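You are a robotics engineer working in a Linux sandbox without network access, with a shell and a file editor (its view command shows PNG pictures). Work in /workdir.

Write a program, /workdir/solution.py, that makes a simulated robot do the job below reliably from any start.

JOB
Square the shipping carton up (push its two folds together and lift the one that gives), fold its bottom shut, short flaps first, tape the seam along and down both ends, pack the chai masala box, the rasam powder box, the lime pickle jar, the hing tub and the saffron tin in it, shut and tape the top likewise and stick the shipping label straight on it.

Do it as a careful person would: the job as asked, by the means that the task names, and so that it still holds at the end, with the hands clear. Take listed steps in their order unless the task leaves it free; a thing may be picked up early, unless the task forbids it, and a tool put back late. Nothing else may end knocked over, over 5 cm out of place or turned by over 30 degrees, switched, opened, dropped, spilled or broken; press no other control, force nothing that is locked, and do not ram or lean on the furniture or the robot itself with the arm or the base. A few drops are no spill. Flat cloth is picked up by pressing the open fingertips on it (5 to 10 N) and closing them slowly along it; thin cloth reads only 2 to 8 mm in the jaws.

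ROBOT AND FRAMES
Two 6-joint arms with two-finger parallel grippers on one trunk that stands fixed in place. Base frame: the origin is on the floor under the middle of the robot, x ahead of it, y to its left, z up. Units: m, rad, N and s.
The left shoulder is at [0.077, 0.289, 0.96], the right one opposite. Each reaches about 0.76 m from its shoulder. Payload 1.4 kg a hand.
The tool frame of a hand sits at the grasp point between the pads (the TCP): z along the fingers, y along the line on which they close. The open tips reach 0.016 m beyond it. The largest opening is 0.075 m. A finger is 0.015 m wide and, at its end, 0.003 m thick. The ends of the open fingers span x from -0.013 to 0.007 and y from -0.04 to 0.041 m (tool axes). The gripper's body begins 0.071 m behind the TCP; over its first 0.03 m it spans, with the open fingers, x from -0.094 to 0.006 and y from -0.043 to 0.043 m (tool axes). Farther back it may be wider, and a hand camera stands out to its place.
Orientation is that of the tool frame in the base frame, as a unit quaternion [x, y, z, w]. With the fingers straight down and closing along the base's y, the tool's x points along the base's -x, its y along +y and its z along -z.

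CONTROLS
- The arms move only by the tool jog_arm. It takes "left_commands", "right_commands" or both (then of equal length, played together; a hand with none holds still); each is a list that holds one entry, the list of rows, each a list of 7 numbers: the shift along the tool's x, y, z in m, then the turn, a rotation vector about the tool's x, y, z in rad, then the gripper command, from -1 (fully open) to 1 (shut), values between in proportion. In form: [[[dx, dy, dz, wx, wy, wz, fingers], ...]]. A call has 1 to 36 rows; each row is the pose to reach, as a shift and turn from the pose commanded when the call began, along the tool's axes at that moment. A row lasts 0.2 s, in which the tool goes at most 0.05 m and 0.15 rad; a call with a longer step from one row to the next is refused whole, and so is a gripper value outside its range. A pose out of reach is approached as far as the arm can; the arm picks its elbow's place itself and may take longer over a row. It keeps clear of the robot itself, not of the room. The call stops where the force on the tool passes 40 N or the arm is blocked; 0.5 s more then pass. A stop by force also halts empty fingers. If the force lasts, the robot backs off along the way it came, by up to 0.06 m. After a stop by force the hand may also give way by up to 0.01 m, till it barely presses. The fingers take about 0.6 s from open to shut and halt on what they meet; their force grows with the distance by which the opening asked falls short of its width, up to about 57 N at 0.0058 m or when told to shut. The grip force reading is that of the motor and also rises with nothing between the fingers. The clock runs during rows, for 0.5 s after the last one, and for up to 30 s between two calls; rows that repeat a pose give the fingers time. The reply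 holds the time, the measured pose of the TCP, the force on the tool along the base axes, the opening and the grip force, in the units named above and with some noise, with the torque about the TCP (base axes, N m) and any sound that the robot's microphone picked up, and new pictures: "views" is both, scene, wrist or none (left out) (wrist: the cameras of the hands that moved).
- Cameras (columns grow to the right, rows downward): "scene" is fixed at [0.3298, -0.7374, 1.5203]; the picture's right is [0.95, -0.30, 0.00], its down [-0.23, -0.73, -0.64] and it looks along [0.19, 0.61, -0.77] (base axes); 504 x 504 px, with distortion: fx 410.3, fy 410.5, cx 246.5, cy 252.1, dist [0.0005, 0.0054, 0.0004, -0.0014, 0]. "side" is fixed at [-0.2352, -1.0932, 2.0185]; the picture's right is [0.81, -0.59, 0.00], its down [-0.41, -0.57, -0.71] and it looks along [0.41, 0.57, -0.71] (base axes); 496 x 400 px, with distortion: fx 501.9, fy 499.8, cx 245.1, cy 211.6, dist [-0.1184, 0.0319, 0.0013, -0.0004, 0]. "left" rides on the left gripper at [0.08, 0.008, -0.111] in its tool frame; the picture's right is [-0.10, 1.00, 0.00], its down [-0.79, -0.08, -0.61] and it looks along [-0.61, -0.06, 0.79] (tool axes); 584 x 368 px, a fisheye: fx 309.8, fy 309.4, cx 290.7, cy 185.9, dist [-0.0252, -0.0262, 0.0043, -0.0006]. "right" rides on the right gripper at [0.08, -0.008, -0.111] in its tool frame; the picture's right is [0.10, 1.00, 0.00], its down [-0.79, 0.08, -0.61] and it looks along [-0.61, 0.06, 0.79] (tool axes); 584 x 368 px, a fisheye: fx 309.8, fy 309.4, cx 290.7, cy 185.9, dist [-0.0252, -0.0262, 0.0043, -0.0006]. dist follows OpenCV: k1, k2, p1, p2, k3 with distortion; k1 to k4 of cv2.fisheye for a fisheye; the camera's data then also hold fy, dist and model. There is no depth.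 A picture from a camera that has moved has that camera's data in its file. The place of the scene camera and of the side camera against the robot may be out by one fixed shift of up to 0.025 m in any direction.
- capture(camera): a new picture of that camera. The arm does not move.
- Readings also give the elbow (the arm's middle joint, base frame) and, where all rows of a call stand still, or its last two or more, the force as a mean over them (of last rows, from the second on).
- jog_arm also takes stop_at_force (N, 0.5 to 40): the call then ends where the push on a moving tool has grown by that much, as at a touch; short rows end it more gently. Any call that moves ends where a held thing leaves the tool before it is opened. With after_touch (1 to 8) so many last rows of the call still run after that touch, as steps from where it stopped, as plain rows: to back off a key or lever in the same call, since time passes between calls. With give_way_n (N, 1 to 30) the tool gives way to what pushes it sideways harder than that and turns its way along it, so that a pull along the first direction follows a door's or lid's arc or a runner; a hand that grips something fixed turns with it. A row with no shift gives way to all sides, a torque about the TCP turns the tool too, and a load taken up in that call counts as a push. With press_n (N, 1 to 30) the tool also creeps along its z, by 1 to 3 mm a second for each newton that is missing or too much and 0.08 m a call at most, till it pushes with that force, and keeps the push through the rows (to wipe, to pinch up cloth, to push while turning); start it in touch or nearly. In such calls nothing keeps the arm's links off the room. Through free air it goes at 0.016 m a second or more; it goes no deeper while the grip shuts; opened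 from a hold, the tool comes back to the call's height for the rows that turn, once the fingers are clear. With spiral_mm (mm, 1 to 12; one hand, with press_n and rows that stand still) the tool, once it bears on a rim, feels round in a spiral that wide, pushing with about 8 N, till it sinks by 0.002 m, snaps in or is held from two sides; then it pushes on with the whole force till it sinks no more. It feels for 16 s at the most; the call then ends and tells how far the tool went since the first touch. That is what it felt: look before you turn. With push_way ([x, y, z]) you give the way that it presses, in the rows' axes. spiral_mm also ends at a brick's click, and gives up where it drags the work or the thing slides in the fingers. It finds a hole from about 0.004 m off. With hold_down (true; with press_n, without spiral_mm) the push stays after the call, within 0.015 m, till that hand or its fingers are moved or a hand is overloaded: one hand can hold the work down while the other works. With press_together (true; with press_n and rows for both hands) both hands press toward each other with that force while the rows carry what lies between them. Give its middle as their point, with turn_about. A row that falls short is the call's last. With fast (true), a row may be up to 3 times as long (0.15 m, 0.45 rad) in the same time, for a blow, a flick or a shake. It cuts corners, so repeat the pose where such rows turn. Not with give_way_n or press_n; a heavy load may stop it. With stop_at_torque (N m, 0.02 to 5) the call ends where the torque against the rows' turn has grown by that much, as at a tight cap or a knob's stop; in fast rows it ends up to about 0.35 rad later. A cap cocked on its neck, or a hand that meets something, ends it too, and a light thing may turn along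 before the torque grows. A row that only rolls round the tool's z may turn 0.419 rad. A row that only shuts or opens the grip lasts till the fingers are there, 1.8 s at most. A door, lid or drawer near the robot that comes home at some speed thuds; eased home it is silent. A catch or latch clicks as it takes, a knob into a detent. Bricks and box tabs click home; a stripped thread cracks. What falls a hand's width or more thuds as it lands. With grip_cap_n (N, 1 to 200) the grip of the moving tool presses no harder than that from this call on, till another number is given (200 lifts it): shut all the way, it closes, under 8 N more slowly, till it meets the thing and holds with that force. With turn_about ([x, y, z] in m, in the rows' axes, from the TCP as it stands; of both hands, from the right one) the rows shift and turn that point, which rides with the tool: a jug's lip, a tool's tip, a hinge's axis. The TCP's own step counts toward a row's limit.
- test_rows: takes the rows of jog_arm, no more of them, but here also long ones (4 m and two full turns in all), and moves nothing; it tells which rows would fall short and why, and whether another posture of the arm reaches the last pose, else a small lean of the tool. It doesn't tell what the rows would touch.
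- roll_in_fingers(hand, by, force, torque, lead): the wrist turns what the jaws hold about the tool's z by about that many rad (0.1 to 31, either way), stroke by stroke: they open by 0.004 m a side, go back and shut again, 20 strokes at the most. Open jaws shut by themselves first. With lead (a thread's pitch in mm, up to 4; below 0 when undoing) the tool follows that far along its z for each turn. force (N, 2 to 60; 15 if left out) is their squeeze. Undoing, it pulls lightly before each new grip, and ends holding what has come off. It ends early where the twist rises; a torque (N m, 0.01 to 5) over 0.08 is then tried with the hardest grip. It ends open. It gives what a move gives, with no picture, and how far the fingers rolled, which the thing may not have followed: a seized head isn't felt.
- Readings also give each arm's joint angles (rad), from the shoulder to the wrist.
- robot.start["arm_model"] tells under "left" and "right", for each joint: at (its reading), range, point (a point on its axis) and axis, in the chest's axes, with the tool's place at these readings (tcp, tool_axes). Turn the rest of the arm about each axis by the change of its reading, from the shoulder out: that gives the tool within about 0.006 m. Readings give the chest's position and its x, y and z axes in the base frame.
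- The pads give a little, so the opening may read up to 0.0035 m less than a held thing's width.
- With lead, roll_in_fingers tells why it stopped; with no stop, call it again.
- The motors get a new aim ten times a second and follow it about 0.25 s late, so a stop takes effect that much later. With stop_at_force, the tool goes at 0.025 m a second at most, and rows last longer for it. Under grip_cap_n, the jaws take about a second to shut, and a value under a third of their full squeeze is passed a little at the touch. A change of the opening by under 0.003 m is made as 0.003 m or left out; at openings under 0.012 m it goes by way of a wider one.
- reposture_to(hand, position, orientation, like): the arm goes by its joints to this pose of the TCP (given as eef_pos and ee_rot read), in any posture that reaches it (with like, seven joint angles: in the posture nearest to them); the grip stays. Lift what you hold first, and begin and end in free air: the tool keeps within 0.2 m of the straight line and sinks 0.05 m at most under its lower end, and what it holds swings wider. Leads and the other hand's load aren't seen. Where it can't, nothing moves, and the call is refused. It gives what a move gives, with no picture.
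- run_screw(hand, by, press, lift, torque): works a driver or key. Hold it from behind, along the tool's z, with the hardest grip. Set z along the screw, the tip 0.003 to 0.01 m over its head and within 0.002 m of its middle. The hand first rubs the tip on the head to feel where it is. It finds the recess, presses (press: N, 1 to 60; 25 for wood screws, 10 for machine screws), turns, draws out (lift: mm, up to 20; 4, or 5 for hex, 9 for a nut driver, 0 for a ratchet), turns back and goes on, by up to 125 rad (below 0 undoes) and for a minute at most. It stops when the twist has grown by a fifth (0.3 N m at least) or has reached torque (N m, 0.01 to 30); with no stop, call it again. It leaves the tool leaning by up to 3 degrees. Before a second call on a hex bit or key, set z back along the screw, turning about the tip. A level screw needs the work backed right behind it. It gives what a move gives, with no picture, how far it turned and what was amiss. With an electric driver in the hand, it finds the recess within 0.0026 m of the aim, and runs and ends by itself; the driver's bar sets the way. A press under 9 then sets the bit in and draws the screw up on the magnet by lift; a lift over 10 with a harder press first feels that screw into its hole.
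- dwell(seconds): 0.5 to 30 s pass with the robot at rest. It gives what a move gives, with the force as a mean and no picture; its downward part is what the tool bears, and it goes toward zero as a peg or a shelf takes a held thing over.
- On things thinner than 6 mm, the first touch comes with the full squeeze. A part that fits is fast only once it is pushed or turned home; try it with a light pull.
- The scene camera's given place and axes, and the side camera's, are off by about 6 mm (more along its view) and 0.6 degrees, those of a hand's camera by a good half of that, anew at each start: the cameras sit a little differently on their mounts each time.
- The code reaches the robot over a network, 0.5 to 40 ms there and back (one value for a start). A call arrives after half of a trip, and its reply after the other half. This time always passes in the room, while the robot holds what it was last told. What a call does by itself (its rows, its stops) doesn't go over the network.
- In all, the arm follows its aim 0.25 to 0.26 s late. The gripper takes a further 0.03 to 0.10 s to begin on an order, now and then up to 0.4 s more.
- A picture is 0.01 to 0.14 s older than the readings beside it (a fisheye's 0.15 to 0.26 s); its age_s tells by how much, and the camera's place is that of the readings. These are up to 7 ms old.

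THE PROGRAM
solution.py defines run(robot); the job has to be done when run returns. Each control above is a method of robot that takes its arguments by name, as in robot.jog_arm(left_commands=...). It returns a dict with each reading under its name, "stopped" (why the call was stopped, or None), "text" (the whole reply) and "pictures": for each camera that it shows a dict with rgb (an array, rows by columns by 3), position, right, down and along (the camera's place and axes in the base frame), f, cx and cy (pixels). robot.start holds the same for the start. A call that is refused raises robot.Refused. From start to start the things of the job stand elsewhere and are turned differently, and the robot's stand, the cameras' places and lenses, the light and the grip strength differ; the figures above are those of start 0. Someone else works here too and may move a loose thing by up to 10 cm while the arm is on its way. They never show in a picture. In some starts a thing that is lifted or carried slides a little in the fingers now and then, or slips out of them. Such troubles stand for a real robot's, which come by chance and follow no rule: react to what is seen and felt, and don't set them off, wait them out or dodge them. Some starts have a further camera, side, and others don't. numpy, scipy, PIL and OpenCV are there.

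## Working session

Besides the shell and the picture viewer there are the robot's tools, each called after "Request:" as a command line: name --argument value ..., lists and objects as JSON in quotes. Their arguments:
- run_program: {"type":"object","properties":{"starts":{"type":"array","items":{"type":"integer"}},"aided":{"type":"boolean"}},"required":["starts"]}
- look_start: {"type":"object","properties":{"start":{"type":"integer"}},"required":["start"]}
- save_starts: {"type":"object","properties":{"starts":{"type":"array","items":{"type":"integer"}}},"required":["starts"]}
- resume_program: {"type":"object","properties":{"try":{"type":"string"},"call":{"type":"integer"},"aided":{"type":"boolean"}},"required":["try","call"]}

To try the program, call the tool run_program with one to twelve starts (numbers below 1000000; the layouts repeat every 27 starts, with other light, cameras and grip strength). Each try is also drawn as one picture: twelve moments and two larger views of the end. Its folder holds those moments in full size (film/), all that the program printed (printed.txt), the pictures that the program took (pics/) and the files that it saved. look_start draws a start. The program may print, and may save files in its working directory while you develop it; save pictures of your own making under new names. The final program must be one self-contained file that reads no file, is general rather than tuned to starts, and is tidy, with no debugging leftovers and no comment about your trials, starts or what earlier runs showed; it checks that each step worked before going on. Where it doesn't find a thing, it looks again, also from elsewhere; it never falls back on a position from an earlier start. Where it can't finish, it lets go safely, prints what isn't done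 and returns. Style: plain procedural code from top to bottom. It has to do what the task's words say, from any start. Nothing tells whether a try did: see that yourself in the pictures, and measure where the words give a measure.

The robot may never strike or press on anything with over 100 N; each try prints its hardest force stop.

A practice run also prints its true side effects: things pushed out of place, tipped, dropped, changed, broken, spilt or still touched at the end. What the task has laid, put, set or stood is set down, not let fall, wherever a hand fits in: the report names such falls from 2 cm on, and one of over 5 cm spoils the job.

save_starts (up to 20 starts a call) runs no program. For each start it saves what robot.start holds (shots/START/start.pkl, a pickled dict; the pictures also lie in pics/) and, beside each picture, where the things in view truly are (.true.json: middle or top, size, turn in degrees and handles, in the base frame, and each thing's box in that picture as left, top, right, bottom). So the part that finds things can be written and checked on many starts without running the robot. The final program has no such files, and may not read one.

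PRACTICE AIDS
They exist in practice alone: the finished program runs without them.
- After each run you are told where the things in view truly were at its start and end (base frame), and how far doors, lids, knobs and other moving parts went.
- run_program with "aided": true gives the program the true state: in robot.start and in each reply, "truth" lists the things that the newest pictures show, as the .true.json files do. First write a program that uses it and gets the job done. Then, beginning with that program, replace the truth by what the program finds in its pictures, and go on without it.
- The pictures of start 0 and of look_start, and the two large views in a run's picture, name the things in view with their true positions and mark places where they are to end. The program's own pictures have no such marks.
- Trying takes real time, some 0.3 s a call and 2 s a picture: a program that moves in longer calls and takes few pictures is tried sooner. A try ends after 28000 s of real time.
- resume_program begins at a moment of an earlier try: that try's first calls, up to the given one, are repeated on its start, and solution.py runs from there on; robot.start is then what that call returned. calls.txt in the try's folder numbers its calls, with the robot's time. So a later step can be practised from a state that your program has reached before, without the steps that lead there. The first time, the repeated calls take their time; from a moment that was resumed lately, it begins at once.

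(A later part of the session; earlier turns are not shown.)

```bash
cd /workdir; cat dev/geo.py dev/motion.py
```

```text
import math
import numpy as np
import cv2
from scipy.spatial.transform import Rotation as Rot

np.set_printoptions(precision=4, suppress=True, linewidth=160)
X, Y, Z = np.eye(3)
deg = math.radians


def V(*a):
    return np.array(a, float)


def unit(v):
    v = np.asarray(v, float)
    return v / np.linalg.norm(v)


def turned(v):
    return cv2.Rodrigues(np.asarray(v, float))[0]


def rot(axis, angle):
    return turned(unit(axis) * angle)


def rotvec(R):
    return Rot.from_matrix(R).as_rotvec()


def frame(z, y=None, x=None):
    z = unit(z)
    if y is None:
        y = np.cross(z, x)
    y = unit(y - z * (z @ y))
    return np.column_stack([np.cross(y, z), y, z])


DOWN = frame(-Z, Y)
LIM = np.array([[-2.583, 3.019], [-1.535, 2.059], [0.035, 3.054], [-1.535, 1.535], [0.035, 3.106], [-2.059, 2.059]])


def ik(hand, p, R):
    s = 1.0 if hand == 'right' else -1.0
    w = p + R @ V(-0.044, 0, -0.1663) - V(0.06, -0.3 * s, 0.96)
    a = math.atan2(w[1], w[0])
    L = rot(Z, -a) @ R
    yaw = math.asin(max(-1, min(1, L[1, 2])))
    pitch = math.atan2(-L[2, 2], L[0, 2])
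    if pitch < -math.pi / 2:
        pitch += 2 * math.pi
    M = (rot(Y, pitch) @ rot(Z, yaw)).T @ L
    roll = math.atan2(M[2, 1], M[1, 1])
    r = math.hypot(w[0], w[1]) - 0.02 - 0.074 * math.cos(pitch)
    h = w[2] + 0.074 * math.sin(pitch)
    l1, l2, d = 0.264, 0.25224, math.hypot(r, h)
    c = (d * d - l1 * l1 - l2 * l2) / (2 * l1 * l2)
    e = math.acos(max(-1, min(1, c)))
    q2 = math.atan2(r, h) - math.atan2(l2 * math.sin(e), l1 + l2 * math.cos(e))
    q3 = e + 0.24017
    q4 = pitch - q2 - (q3 - math.pi / 2)
    q = V(s * a, q2, q3, q4, math.pi / 2 - s * yaw, s * roll)
    margin = min((q - LIM[:, 0]).min(), (LIM[:, 1] - q).min(), e if c < 1 else (l1 + l2 - d) * 10)
    return q, margin


def fk(hand, q, jac=False):
    s = 1.0 if hand == 'right' else -1.0
    p, R = V(0.06, -0.3 * s, 0.96), np.eye(3)
    pts, axes = [], []
    for off, ax, a in ((V(0, 0, 0), s * Z, q[0]), (V(0.02, 0, 0), Y, q[1]), (V(0, 0, 0.264), Y, q[2] - math.pi / 2),
                       (V(0.245, 0, 0.06), Y, q[3]), (V(0.074, 0, 0), -s * Z, q[4] - math.pi / 2), (V(0, 0, 0), s * X, q[5])):
        p = p + R @ off
        pts.append(p)
        axes.append(R @ ax)
        R = R @ rot(ax, a)
    p, R = p + R @ V(0.1663, 0, -0.044), R @ np.column_stack([-Z, Y, X])
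    if jac:
        return p, R, np.hstack([np.cross(axes, p - np.array(pts)), axes]).T, pts
    return p, R




def cam_of(pic):
    """Camera record: place, axes (columns right, down, along) and lens."""
    A = np.column_stack([pic['right'], pic['down'], pic['along']]).astype(float)
    u, _, vt = np.linalg.svd(A)
    return dict(p=np.array(pic['position'], float), R=u @ vt, f=V(pic['f'], pic.get('fy', pic['f'])), c=V(pic['cx'], pic['cy']),
                k=np.array(pic.get('dist', [0] * 5), float), fish=pic.get('model') == 'fisheye', rgb=pic.get('rgb'))


def project(cam, P):
    Q = (np.asarray(P, float) - cam['p']) @ cam['R']
    k = cam['k']
    if cam['fish']:
        r = np.hypot(Q[..., 0], Q[..., 1]) + 1e-12
        t = np.arctan2(r, Q[..., 2])
        u = np.minimum(t, 1.45) ** 2
        xy = Q[..., :2] * (t * (1 + u * (k[0] + u * (k[1] + u * (k[2] + u * k[3])))) / r)[..., None]
    else:
        w = np.maximum(Q[..., 2], 1e-3)
        x, y = Q[..., 0] / w, Q[..., 1] / w
        u = np.minimum(x * x + y * y, 1.5)
        g = 1 + u * (k[0] + u * (k[1] + u * k[4]))
        xy = np.stack([x * g + 2 * k[2] * x * y + k[3] * (u + 2 * x * x), y * g + k[2] * (u + 2 * y * y) + 2 * k[3] * x * y], -1)
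    return xy * cam['f'] + cam['c']


def rays(cam, px):
    xy = (np.asarray(px, float) - cam['c']) / cam['f']
    k = cam['k']
    if cam['fish']:
        r = np.hypot(xy[..., 0], xy[..., 1]) + 1e-12
        t = r.copy()
        for _ in range(8):
            u = np.minimum(t, 1.45) ** 2
            t = r / (1 + u * (k[0] + u * (k[1] + u * (k[2] + u * k[3]))))
        d = np.concatenate([xy * (np.sin(t) / r)[..., None], np.cos(t)[..., None]], -1)
    else:
        x, y = xy[..., 0], xy[..., 1]
        for _ in range(8):
            u = x * x + y * y
            g = 1 + u * (k[0] + u * (k[1] + u * k[4]))
            x, y = (xy[..., 0] - 2 * k[2] * x * y - k[3] * (u + 2 * x * x)) / g, (xy[..., 1] - k[2] * (u + 2 * y * y) - 2 * k[3] * x * y) / g
        d = np.stack([x, y, np.ones_like(x)], -1)
        d /= np.linalg.norm(d, axis=-1, keepdims=True)
    return d @ cam['R'].T


def on_plane(cam, px, z):
    d = rays(cam, px)
    return cam['p'] + d * ((z - cam['p'][2]) / d[..., 2])[..., None]
from geo import *
import re

HANDS = ('left', 'right')
SLACK = V(0.0063, 0.004, 0.009, 0.014, 0.015, 0.017)
SLACK_BY_LOAD = V(0, 0.019, 0.006, 0.009, 0.018, 0)
STIFF = V(80, 80, 80, 10, 10, 10)
BACKLASH = V(0.003, 0.0015, 0.0005, 0.0015, 0.003, 0.004)
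# One arm's unknowns: joint offsets (6), sag (4), shift and turn of its root (6), shift and turn of its camera (6).
ARM_MEAN = np.r_[np.zeros(6), 0.008, 0.0, 0.012, 0.012, np.zeros(12)]
ARM_SPREAD = np.r_[0.012, 0.015, 0.02, 0.04, 0.04, 0.03, 0.008, 0.015, 0.01, 0.01, [0.008] * 3, [0.01] * 3, [0.003] * 3, [0.007] * 3]


class State:
    pass


G = State()
LOG = open('joints.log', 'a')  # dev


def begin(robot):
    G.robot, G.r, G.n = robot, robot.start, 0
    G.cmd, G.q, G.way, G.bias, G.grip, G.arm, G.load, G.mount, G.fixed, G.cast, G.push, G.point, G.held, G.blocks = ({} for _ in range(14))
    for h in HANDS:
        G.arm[h], G.load[h], G.grip[h], G.way[h] = ARM_MEAN.copy(), None, -1.0, np.zeros(6)
        G.point[h], G.held[h] = Z * 0.016, np.zeros((0, 4))
        cam, (p, R) = cam_of(G.r['pictures'][h]), read_pose(h)
        G.mount[h] = (R.T @ (cam['p'] - p), R.T @ cam['R'])
        resync(h)


def read_pose(h):
    return np.array(G.r[h + '_eef_pos'], float), Rot.from_quat(G.r[h + '_ee_rot']).as_matrix()


def weight(h, q):
    """Rough torques of the arm's own weight on its joints."""
    p, R, J, _ = fk(h, q, True)
    F = -Z * 11.8
    t = J.T @ np.r_[F, np.cross(R @ V(-0.04, 0, -0.12), F)]
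    upper, fore = 0.264 * math.sin(q[1]), 0.176 * math.sin(q[1] + q[2] - 0.24)
    return V(0, (t[1] + 19.1 * upper + 12.8 * fore) / 8, (t[2] + 12.8 * fore) / 4, t[3], t[4], 0)


def unseen(h, q, way, arm):
    """What the joints truly stand beyond their readings: offsets, sag and backlash."""
    return arm[:6] + np.r_[0, arm[6:10], 0] * weight(h, q) - BACKLASH * way


def root(h):
    return V(0.06, 0.3 if h == 'left' else -0.3, 0.96)


def place_of(h, q, arm=None):
    arm = G.arm[h] if arm is None else arm
    p, R = fk(h, q)
    B = turned(arm[13:16])
    return root(h) + B @ (p - root(h)) + arm[10:13], B @ R


def solve(h, p, R):
    B = turned(G.arm[h][13:16])
    return ik(h, root(h) + B.T @ (p - G.arm[h][10:13] - root(h)), B.T @ R)


def joints(h):
    q = ik(h, *read_pose(h))[0]
    return q + unseen(h, q, G.way[h], G.arm[h])


def pose(h):
    return place_of(h, joints(h))


def aim(h):
    return place_of(h, G.q[h])


def resync(h):
    G.cmd[h], G.q[h], G.way[h], G.bias[h], G.push[h] = read_pose(h), joints(h), np.zeros(6), np.zeros(6), np.zeros(3)


def anchor(h):
    """Makes the robot's commanded pose known again: it becomes the measured one."""
    G.r = G.robot.reposture_to(hand=h, position=G.r[h + '_eef_pos'], orientation=G.r[h + '_ee_rot'], like=G.r[h + '_joint angles'])
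    G.n += 1
    resync(h)


def eye(h, p, R, arm=None):
    """Place and axes of a hand's camera when the tool stands at p, R."""
    arm = G.arm[h] if arm is None else arm
    return p + R @ (G.mount[h][0] + arm[16:19]), R @ turned(arm[19:22]) @ G.mount[h][1]


def view(name):
    """The newest picture of a camera, with its calibrated place."""
    cam = cam_of(G.r['pictures'][name])
    if name in HANDS:
        cam['p'], cam['R'] = eye(name, *pose(name))
        cam['q'], cam['way'] = ik(name, *read_pose(name))[0], G.way[name]
    elif name in G.fixed:
        cam['p'], cam['R'] = G.fixed[name]
    cam['name'] = name
    return cam


def lead(h, q, way, push):
    """How far the joints' aims must lead to overcome friction, to bear the load and to push with the fingertips."""
    p, R, J, _ = fk(h, q, True)
    wrench = np.r_[push, np.cross(R @ G.point[h], push)]
    if G.load[h]:
        F = Z * G.load[h][0] * 9.81
        wrench += np.r_[F, np.cross(R @ G.load[h][1], F)]
    torque, own = J.T @ wrench, weight(h, q)
    borne = np.abs(own - torque / V(1, 8, 4, 1, 1, 1))
    return torque / STIFF + (SLACK + SLACK_BY_LOAD * borne) * way - V(0, 0.001, 0.001, 0.002, 0, 0) - V(0, 0.003, 0, 0, 0.01, 0) * own


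def between(a, b, t):
    return a[0] + (b[0] - a[0]) * t, a[1] @ turned(rotvec(a[1].T @ b[1]) * t)


def span(a, b, step, turn):
    return max(1, math.ceil(np.linalg.norm(b[0] - a[0]) / step - 1e-6), math.ceil(np.linalg.norm(rotvec(a[1].T @ b[1])) / turn - 1e-6))


def go(ways, step=0.035, turn=0.12, **kw):
    """ways: {hand: [(p, R[, grip[, push]]), ...]}; the hands pass their way points together."""
    last = {h: (*aim(h), G.grip[h], G.push[h]) for h in ways}
    track = {h: [] for h in ways}
    for i in range(max(len(w) for w in ways.values())):
        nxt = {}
        for h, w in ways.items():
            e = w[min(i, len(w) - 1)]
            nxt[h] = (*e, *last[h][len(e):])
        n = max(span(last[h], nxt[h], step, turn) for h in ways)
        for h in ways:
            for k in range(1, n + 1):
                q, m = solve(h, *between(last[h], nxt[h], k / n))
                if m < 0.03 and k == n:
                    print('   !! reach', h, i, round(m, 3), q.round(2), nxt[h][0])
                track[h].append((q, nxt[h][2], last[h][3] + (nxt[h][3] - last[h][3]) * k / n))
        last = nxt
    return drive(track, **kw)


def drive(track, push=None, **kw):
    """Plays tracks of (joints, grip[, push]), with the aims led by the joints' friction and the sag under load."""
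    steps, prev = [], dict(G.cmd)
    way, q0 = dict(G.way), dict(G.q)
    count = len(next(iter(track.values())))
    for i in range(count):
        now = {}
        for h in track:
            q, g, F = (*track[h][i], G.push[h])[:3]
            if push and h in push:
                F = G.push[h] + (push[h] - G.push[h]) * (i + 1) / count
            way[h] = np.clip(way[h] + (q - q0[h]) / 0.004, -1, 1)
            G.bias[h] = G.bias[h] * np.exp(-np.abs(q - q0[h]) / 0.12 - np.abs(q - q0[h]).max() / 0.5)
            q0[h] = q
            qc = q - unseen(h, q, way[h], G.arm[h]) + G.bias[h] + lead(h, q, way[h], F)
            qc = np.clip(qc, LIM[:, 0] + V(0.01, 0.01, 0.26, 0.01, 0.03, 0.01), LIM[:, 1] - V(0.01, 0.01, 0.01, 0.01, 0.03, 0.01))
            now[h] = (fk(h, qc), g, q, way[h], F)
        n = max(span(prev[h], now[h][0], 0.048, 0.145) for h in track)
        for k in range(1, n + 1):
            steps.append({h: (between(prev[h], now[h][0], k / n), *now[h][1:]) for h in track})
        prev = {h: now[h][0] for h in track}
    views = kw.pop('views', None)
    for i in range(0, len(steps), 36):
        part, args = steps[i:i + 36], {}
        for h in track:
            p0, R0 = G.cmd[h]
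            args[h + '_commands'] = [[[*map(float, R0.T @ (s[h][0][0] - p0)), *map(float, rotvec(R0.T @ s[h][0][1])), float(s[h][1])] for s in part]]
        if views and i + 36 >= len(steps):
            args['views'] = views
        G.r = G.robot.jog_arm(**args, **kw)
        G.n += 1
        short = re.findall(r'(left|right) hand out of reach[^:]*: row (\d+)', G.r['text'])
        for h in track:
            G.cmd[h], G.grip[h], G.q[h], G.way[h], G.push[h] = part[min([len(part)] + [int(n) for _, n in short]) - 1][h]
            LOG.write(repr((G.n, h, G.q[h].tolist(), G.way[h].tolist(), ik(h, *G.cmd[h])[0].tolist(), ik(h, *read_pose(h))[0].tolist(), G.push[h].tolist(), bool(G.load[h]), G.r[h + '_force'])) + '\n'); LOG.flush()  # dev
        if G.r['stopped'] or 'out of reach' in G.r['text']:
            print('   stopped:', G.r['stopped'], [l for l in G.r['text'].split('\n') if 'out of reach' in l])
            if G.r['stopped']:
                for h in HANDS:
                    resync(h)
            else:
                for h, _ in short:
                    anchor(h)
            break
        known = ('stops so far', 't:', 'left_', 'right_', 'chest', 'left joints', 'right joints')
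        extra = [l for l in G.r['text'].split('\n') if not l.startswith(known)]
        if extra:
            print('   note', G.n, extra)
    return G.r


def settle(*hands, tries=2, tol=0.002):
    """Nudges the joints until the readings agree with the aims."""
    for _ in range(tries):
        track = {}
        for h in hands:
            e = G.q[h] - joints(h)
            a, b = aim(h), pose(h)
            if np.linalg.norm(a[0] - b[0]) < tol and np.abs(e).max() < 0.012:
                continue
            big = np.abs(e) > V(0.0015, 0.0015, 0.002, 0.003, 0.004, 0.008)
            same = big & (np.sign(e) == np.sign(G.way[h]))
            G.bias[h] = np.clip(G.bias[h] + np.where(same, e, 0.5 * e * big), -0.05, 0.05)
            G.way[h] = np.where(big & ~same, np.sign(e), G.way[h])
            track[h] = [(G.q[h], G.grip[h])] * 2
        if not track:
            break
        drive(track)


def move(h, p=None, R=None, g=None, **kw):
    a = aim(h)
    return go({h: [(a[0] if p is None else p, a[1] if R is None else R, G.grip[h] if g is None else g)]}, **kw)


def shift(h, d, **kw):
    return move(h, aim(h)[0] + np.asarray(d, float), **kw)


def fingers(h, g, **kw):
    return drive({h: [(G.q[h], g)] * 2}, **kw)


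def bear(push, rows=3, **kw):
    """Stays in place while the hands' pushes change to {hand: force}."""
    return drive({h: [(G.q[h], G.grip[h])] * rows for h in push}, push, **kw)


def snap(name):
    G.n += 1
    G.r = {**G.r, **G.robot.capture(camera=name)}
    return view(name)


def dwell(t):
    G.n += 1
    G.r = G.robot.dwell(seconds=t)


def lean(heading, tilt, roll=0.0):
    """Tool axes: fingers tilted from straight down toward a heading, then rolled (degrees)."""
    return rot(Z, deg(heading)) @ rot(Y, -deg(tilt)) @ DOWN @ rot(Z, deg(roll))


def heading(h, p):
    return math.degrees(math.atan2(p[1] - (0.3 if h == 'left' else -0.3), p[0] - 0.06))


def tip(p, R, *g):
    return (np.asarray(p, float) - R[:, 2] * 0.016, R, *g)


def swing(goals, grip=None, rate=0.11, hold=0, **kw):
    """Goes by the joints to {hand: (p, R)}."""
    end = {h: solve(h, *g[:2])[0] for h, g in goals.items()}
    n = 1 + int(max(np.abs(end[h] - G.q[h]).max() for h in end) / rate)
    return drive({h: [(G.q[h] + (end[h] - G.q[h]) * min(1, i / n), G.grip[h] if grip is None else grip) for i in range(1, n + hold + 1)] for h in end}, **kw)
```

```bash
cd /workdir; cat dev/space.py dev/dbg.py dev/packing.py; cat runs/068_start5/solution.py
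```

```text
from motion import *

TABLE = 0.74
# Balls (x, y, z, radius in the tool's frame) that make up a finger, and the rest of the hand.
FINGER = np.array([(.003, .001, .012, .004), (-.009, .001, .012, .004), (.002, .003, -.008, .005), (-.018, .003, -.008, .005),
                   (0, .007, -.032, .008), (-.017, .007, -.032, .008), (-.034, .007, -.032, .008),
                   (-.004, .011, -.058, .011), (-.028, .011, -.058, .011), (-.052, .011, -.058, .011), (-.08, .011, -.07, .012)])
PALM = np.array([(x, y, -.09, .02) for x in (-.014, -.044, -.074) for y in (-.026, 0, .026)] +
                [(-.044, 0, -.125, .034), (-.044, 0, -.166, .04), (.02, 0, -.14, .01), (.052, 0, -.128, .01), (.085, 0, -.116, .019)])


def balls(h, q, width=None):
    """Centres and radii of balls that cover an arm and what it holds; the first 22 are the fingers."""
    width = 0.0375 * (1 - G.grip[h]) if width is None else width
    p, R, J, at = fk(h, q, True)
    finger = FINGER + V(0, width / 2, 0, 0)
    hand = np.vstack([finger, finger * V(1, -1, 1, 1), PALM, G.held[h]])
    up = J[3:, 4] * (1 if h == 'left' else -1)
    arm = [(*(at[4] + up * .05), .035), (*at[3], .042), (*at[2], .052)]
    arm += [(*(at[2] + (at[3] - at[2]) * t), .042) for t in (.2, .4, .6, .8)]
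    arm = np.array(arm)
    P = np.vstack([p + hand[:, :3] @ R.T, arm[:, :3]])
    return root(h) + (P - root(h)) @ turned(G.arm[h][13:16]).T + G.arm[h][10:13], np.r_[hand[:, 3], arm[:, 3]]


def whole(h, q, width=None):
    """The same with the upper arm and the arm's foot, as the other arm meets it."""
    P, r = balls(h, q, width)
    at = fk(h, q, True)[3]
    more = [at[1] + (at[2] - at[1]) * t for t in (0, .25, .5, .75)] + [root(h) - Z * .05]
    return np.vstack([P, more]), np.r_[r, [.055] * 5]


def block(centre, yaw, size):
    return np.asarray(centre, float), rot(Z, yaw), np.asarray(size, float) / 2


def gaps(P, r, blocks):
    """Each ball's distance from the nearest block."""
    best = np.full(len(P), 1.0)
    for c, A, half in blocks:
        d = np.abs((P - c) @ A) - half
        best = np.minimum(best, np.linalg.norm(np.maximum(d, 0), axis=1) + np.minimum(d.max(1), 0))
    return best - r


def other(h):
    return HANDS[1 - HANDS.index(h)]


def room(h, q, skip=(), width=None, mate=None, first=0):
    """An arm's distance from the things that are known, and from the other arm's balls."""
    P, r = (a[first:] for a in balls(h, q, width))
    gap = gaps(P, r, [b for name, b in G.blocks.items() if name not in skip]).min()
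    if mate is not None:
        gap = min(gap, (np.linalg.norm(P[:, None] - mate[0], axis=2) - r[:, None] - mate[1]).min())
    return gap


def rate(h, poses, skip=(), width=None, mate=None, first=0):
    """The least joint margin and the least room over some poses of a hand."""
    solved = [solve(h, *e[:2]) for e in poses]
    margin = min(m for q, m in solved)
    return margin, min(room(h, q, skip, width, mate, first) for q, m in solved) if margin > 0 else -1.0


def strides(way, pace):
    out = []
    for a, b in zip(way, way[1:]):
        n = 1 + int(np.abs(b - a).max() / pace)
        out += [a + (b - a) * i / n for i in range(1, n + 1)]
    return out


def route(h, goal, width, mate):
    """Joint way points to a goal that keep clear of everything; the roomiest that was found."""
    start = G.q[h]
    ends = [(q, room(h, q, (), width, mate)) for q in (start, goal)]

    def lack(way, worst):
        most = 0.0
        steps = strides(way, 0.07)
        for q in steps[1::3] + steps[::3] + steps[2::3]:
            need = min(0.03, *(gap - 0.003 + 0.04 * np.abs(q - e).max() for e, gap in ends))
            most = max(most, need - room(h, q, (), width, mate))
            if most >= worst:
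                break
        return most

    best = (lack([start, goal], 9), [start, goal])
    rng = np.random.default_rng(0)
    for i in range(250):
        if best[0] <= 0:
            break
        spread, vias = 0.03 + i * 0.001, []
        for t in ((0.5,), (0.0, 1.0), (0.2, 0.8))[i % 3]:
            p, R = place_of(h, start + (goal - start) * t)
            d = rng.normal(0, spread, 3) * V(0.6, 0.6, 0.7)
            p = p + V(d[0], d[1], abs(d[2]) + spread / 2) - R[:, 2] * spread * rng.random()
            vias += [q for q, m in (solve(h, p, between((p, R), (p, lean(heading(h, p), 45)), k)[1]) for k in (0, 0.15, 0.3, 0.6)) if m > 0.3][:1]
        way = [start, *vias, goal]
        best = min(best, (lack(way, best[0]), way), key=lambda e: e[0])
    if best[0] > 0:
        print('   !! route', h, round(best[0], 3), [round(e[1], 3) for e in ends])
    return best[1]


def travel(goals, grip=None, pace=0.11, hold=1, **kw):
    """Takes the hands by their joints to {hand: (p, R)}, round what is in the way."""
    end = {h: solve(h, *g[:2])[0] for h, g in goals.items()}
    grips = {h: G.grip[h] if grip is None else grip for h in end}
    width = {h: 0.0375 * (1 - min(grips[h], G.grip[h])) for h in end}
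    if len(end) == 2:
        ways = {h: strides(route(h, end[h], width[h], None), pace) for h in end}
        n = max(map(len, ways.values()))
        ways = {h: [w[min(i, len(w) - 1)] for i in range(n + hold)] for h, w in ways.items()}
        apart = [room('left', a, G.blocks, width['left'], whole('right', b, width['right'])) for a, b in zip(ways['left'], ways['right'])]
        if min(apart) > min(0.04, apart[0] - 0.005, apart[-1] - 0.005):
            return drive({h: [(q, grips[h]) for q in ways[h]] for h in end}, **kw)
    for h in sorted(end, key=lambda h: -room(h, end[h], G.blocks, width[h], whole(other(h), G.q[other(h)]))):
        way = strides(route(h, end[h], width[h], whole(other(h), G.q[other(h)])), pace)
        drive({h: [(q, grips[h]) for q in way + way[-1:] * hold]}, **kw)
    return G.r
from calib import *
import pickle, os, glob
def report(h, tag=''):
    p, R = pose(h); a=aim(h)
    print(f'[{G.n} {G.r.get("t",0):.0f}s]', tag, h[0], 'p', p.round(3), 'err', ((p - a[0]) * 1000).round(0), 'rot', np.degrees(rotvec(R @ a[1].T)).round(1),
          'F', G.r[h + '_force'], 'w', G.r[h + '_width'], G.r[h + '_grasp_force'])
def things():
    t=G.r.get('truth') or []
    if isinstance(t,dict): t=t.get('things',t)
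    return {x['name']:x for x in t}
def angles(tag='',names=('shipping carton',)):
    T=things()
    print(f'[{G.n} {G.r.get("t",0):.0f}s]',tag, ' '.join(f"{n[16:].replace(' flap','').replace('bottom','B').replace('top','T')}={t['now']:.0f}" for n,t in sorted(T.items()) if 'now' in t),
          *[f"{n[-6:]}:{t.get('centre')} yaw {t.get('yaw')} tilt {t.get('tilt')}" for n,t in T.items() if n in names])
def ckpt(name):
    d={k:v for k,v in G.__dict__.items() if k not in('robot',)}
    pickle.dump(d,open(f'ck_{name}.pkl','wb')); print('== ckpt',name,'call',G.n)
def restore(robot,run,name):
    d=pickle.load(open(glob.glob(f'/workdir/runs/{run}/ck_{name}.pkl')[0],'rb'))
    G.push={h:np.zeros(3) for h in HANDS}; G.point={h:Z*.016 for h in HANDS}; G.held={h:np.zeros((0,4)) for h in HANDS}; G.blocks={}; G.__dict__.update(d); G.robot=robot
    if int(run[:3])<36: G.bias={h:np.zeros(6) for h in HANDS}
    G.blocks['stand']=block((0,0,.68),0,(.32,.9,.41)); G.blocks['mast']=block((-.02,0,1.2),0,(.1,.1,.7))
    if robot and 'left_eef_pos' not in G.r: dwell(0.5)
def peek(h, target, campos, up=12, zmin=0.775):
    """tool pose with the camera at campos and the target a little above the picture's middle"""
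    best=None
    for r in range(0,360,10):
        d=unit(np.asarray(target)-campos); C=frame(d,Y if abs(d[1])<.9 else X)@rot(Z,deg(r))@rot(X,-deg(up))
        R=C@G.mount[h][1].T; p=campos-R@G.mount[h][0]
        q,m=solve(h,p,R)
        low=min((p+R@V(*c))[2]-rr for c,rr in (((0,0,.016),.005),((-.044,0,-.095),.05),((.083,0,-.118),.022),((-.044,0,-.166),.045)))
        s=min(m,0.3)-0.05*np.abs(q-G.q[h]).max()
        if low>zmin and m>.03 and (best is None or s>best[0]): best=(s,p,R)
    if best is None: print('no peek',campos)
    return best and best[1:]
def world5():
    B=G.blocks
    B['table']=block((.6,-.2,.70),0,(.66,1.25,.08)); B['wall']=block((.5,.48,1),0,(2,.1,2)); B['stand']=block((0,0,.83),0,(.26,.9,.1))
    B['poster']=block((.8,-.3,.9),0,(.2,.42,.32)); B['feeder']=block((.62,.14,.778),0,(.14,.12,.076)); B['gun']=block((.487,-.526,.769),deg(10),(.307,.125,.058))
    for n,c,s in (('chai',(.479,.19),(.06,.06,.075)),('rasam',(.322,.137),(.06,.04,.075)),('jar',(.588,.282),(.052,.052,.07)),('hing',(.658,.027),(.04,.04,.062)),('saf',(.469,.352),(.046,.046,.036))):
        B[n]=block((*c,TABLE+s[2]/2),0,s)
from taping import *
# length, breadth, height, round
GOODS={'chai masala box':(.056,.034,.075,False),'rasam powder box':(.056,.034,.075,False),'lime pickle jar':(.052,.052,.07,True),
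       'hing tub':(.04,.04,.062,True),'saffron tin':(.046,.046,.036,True)}
def set_good(name,p,yaw,floor=TABLE):
    a,b,H,rnd=GOODS[name]; G.blocks[name]=block((p[0],p[1],floor+H/2),yaw,(a*(.92 if rnd else 1),b*(.92 if rnd else 1),H))
def hold_height(name): return GOODS[name][2]-.012
def good_balls(name,R,turn):
    a,b,H,rnd=GOODS[name]; r=min(b,H)/2; zg=hold_height(name)
    P=[V(x*math.cos(turn),x*math.sin(turn),z-zg) for x in {-(a-b)/2,(a-b)/2} for z in (r,H-r)]
    return np.array([(*(p@R),b/2) for p in P])
def grip_for(w): return max(-1.0,1-w/.0375)
def picks(name,p,yaw,tilts):
    a,b,H,rnd=GOODS[name]; out=[]
    for hd in (np.arange(-180,180,15) if rnd else math.degrees(yaw)+np.arange(4)*90):
        w=a if rnd or abs(math.cos(deg(hd)-yaw))<.5 else b
        for t in tilts:
            P=V(p[0],p[1],TABLE+hold_height(name)); R=lean(hd,t)
            up=unit(Z-R[:,2]*.5)
            m,r=rate('left',[(P,R),(P+up*.05,R)],(name,),min(.075,w+.02))
            if m>.1: out.append((min(m,.3)*.05+min(r,.02),hd,t,w,m,r))
    return sorted(out,reverse=True)
def pick(name,p,yaw,hd,t,w):
    h='left'; P=V(p[0],p[1],TABLE+hold_height(name)); R=lean(hd,t); up=unit(Z-R[:,2]*.5)
    travel({h:(P+up*.05,R)},grip=grip_for(w+.024)); settle(h)
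    go({h:[(P,R)]},step=.012); settle(h); fingers(h,1.0,grip_cap_n=25); report(h,'grip')
    G.blocks.pop(name); G.held[h]=good_balls(name,R,yaw); G.load[h]=(.1,np.zeros(3))
    go({h:[(P+Z*.03,R)]},step=.012); report(h,'lift')
def entry(name,c,psi,v,u,hd,t):
    A=rot(Z,psi); P=V(c[0],c[1],TABLE+.008+hold_height(name))+A@V(v,u,0); hd+=math.degrees(psi); mid=A@V(-v*.6,np.clip(u,-.07,.07)-u,0)
    top=P+mid+Z*.2; t2=next(k for k in range(t,80,3) if solve('left',top,lean(hd,k))[1]>.2 or k>75)
    t1=next(k for k in range(t,80,2) if solve('left',P+mid+Z*.11,lean(hd,k))[1]>.15 or k>75)
    return [(top,lean(hd,t2)),(P+mid+Z*.11,lean(hd,t1)),(P+mid*.7+Z*.05,lean(hd,t)),(P+Z*.012,lean(hd,t)),(P,lean(hd,t))]
def put(name,way,w):
    h='left'
    travel({h:way[0]}); settle(h); go({h:way[1:-1]},step=.015); settle(h); report(h,'low')
    go({h:[(way[-1][0]-Z*.002,way[-1][1])]*2},step=.006); report(h,'down'); unload(h)
    fingers(h,grip_for(w+.012)); go({h:[(way[-1][0]+Z*.025,way[-1][1])]+way[2::-1]},step=.02,views='scene')
import sys; sys.path.insert(0, '/workdir/dev')
from packing import *
def run(robot):
    restore(robot,'067_start5','up'); c,psi=G.box; c=c+Z*.051
    for n in ('chai','rasam','jar','hing','saf'): G.blocks.pop(n)
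    set_tube(c,psi)
    where={'chai masala box':((.479,.19),-68),'rasam powder box':((.322,.137),82),'lime pickle jar':((.588,.282),0),'hing tub':((.658,.027),0),'saffron tin':((.469,.352),0)}
    for n,(p,y) in where.items(): set_good(n,p,deg(y))
    plan=[('hing tub',.03,-.088,-80,45),('saffron tin',-.027,-.086,-95,45),('lime pickle jar',0,-.03,-80,32),('chai masala box',.03,.078,-100,8),('rasam powder box',-.03,.078,-80,8)]
    if robot: travel({'right':(V(.33,-.42,1.0),lean(-10,25))})
    for n,v,u,hd,t in plan:
        p,y=where[n]; y=deg(y); L=picks(n,p,y,(t-5,t,t+5,t+10))
        if not GOODS[n][3]: L=[e for e in L if e[3]<.04] or L
        print(n,np.round(L[:3],3)); _,phd,pt,w,_,_=L[0]
        if robot: pick(n,p,y,phd,pt,w)
        else: G.blocks.pop(n); G.held['left']=good_balls(n,lean(phd,pt),y)
        way=entry(n,c,psi,v,u,hd,int(np.clip(pt,t-5,t+2))); print([np.round(rate('left',[e],('table',),w+.012),3).tolist() for e in way])
        if robot: put(n,way,w); angles(n,(n,'shipping carton'))
        unload('left'); set_good(n,way[-1][0],y+deg(hd-phd)+psi,TABLE+.008)
    if robot: travel({'left':(V(.35,.2,1.0),lean(-20,25))},views='scene'); fingers('left',-1,grip_cap_n=200); G.box=(c,psi); ckpt('packed')
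if __name__=='__main__': run(None)
```

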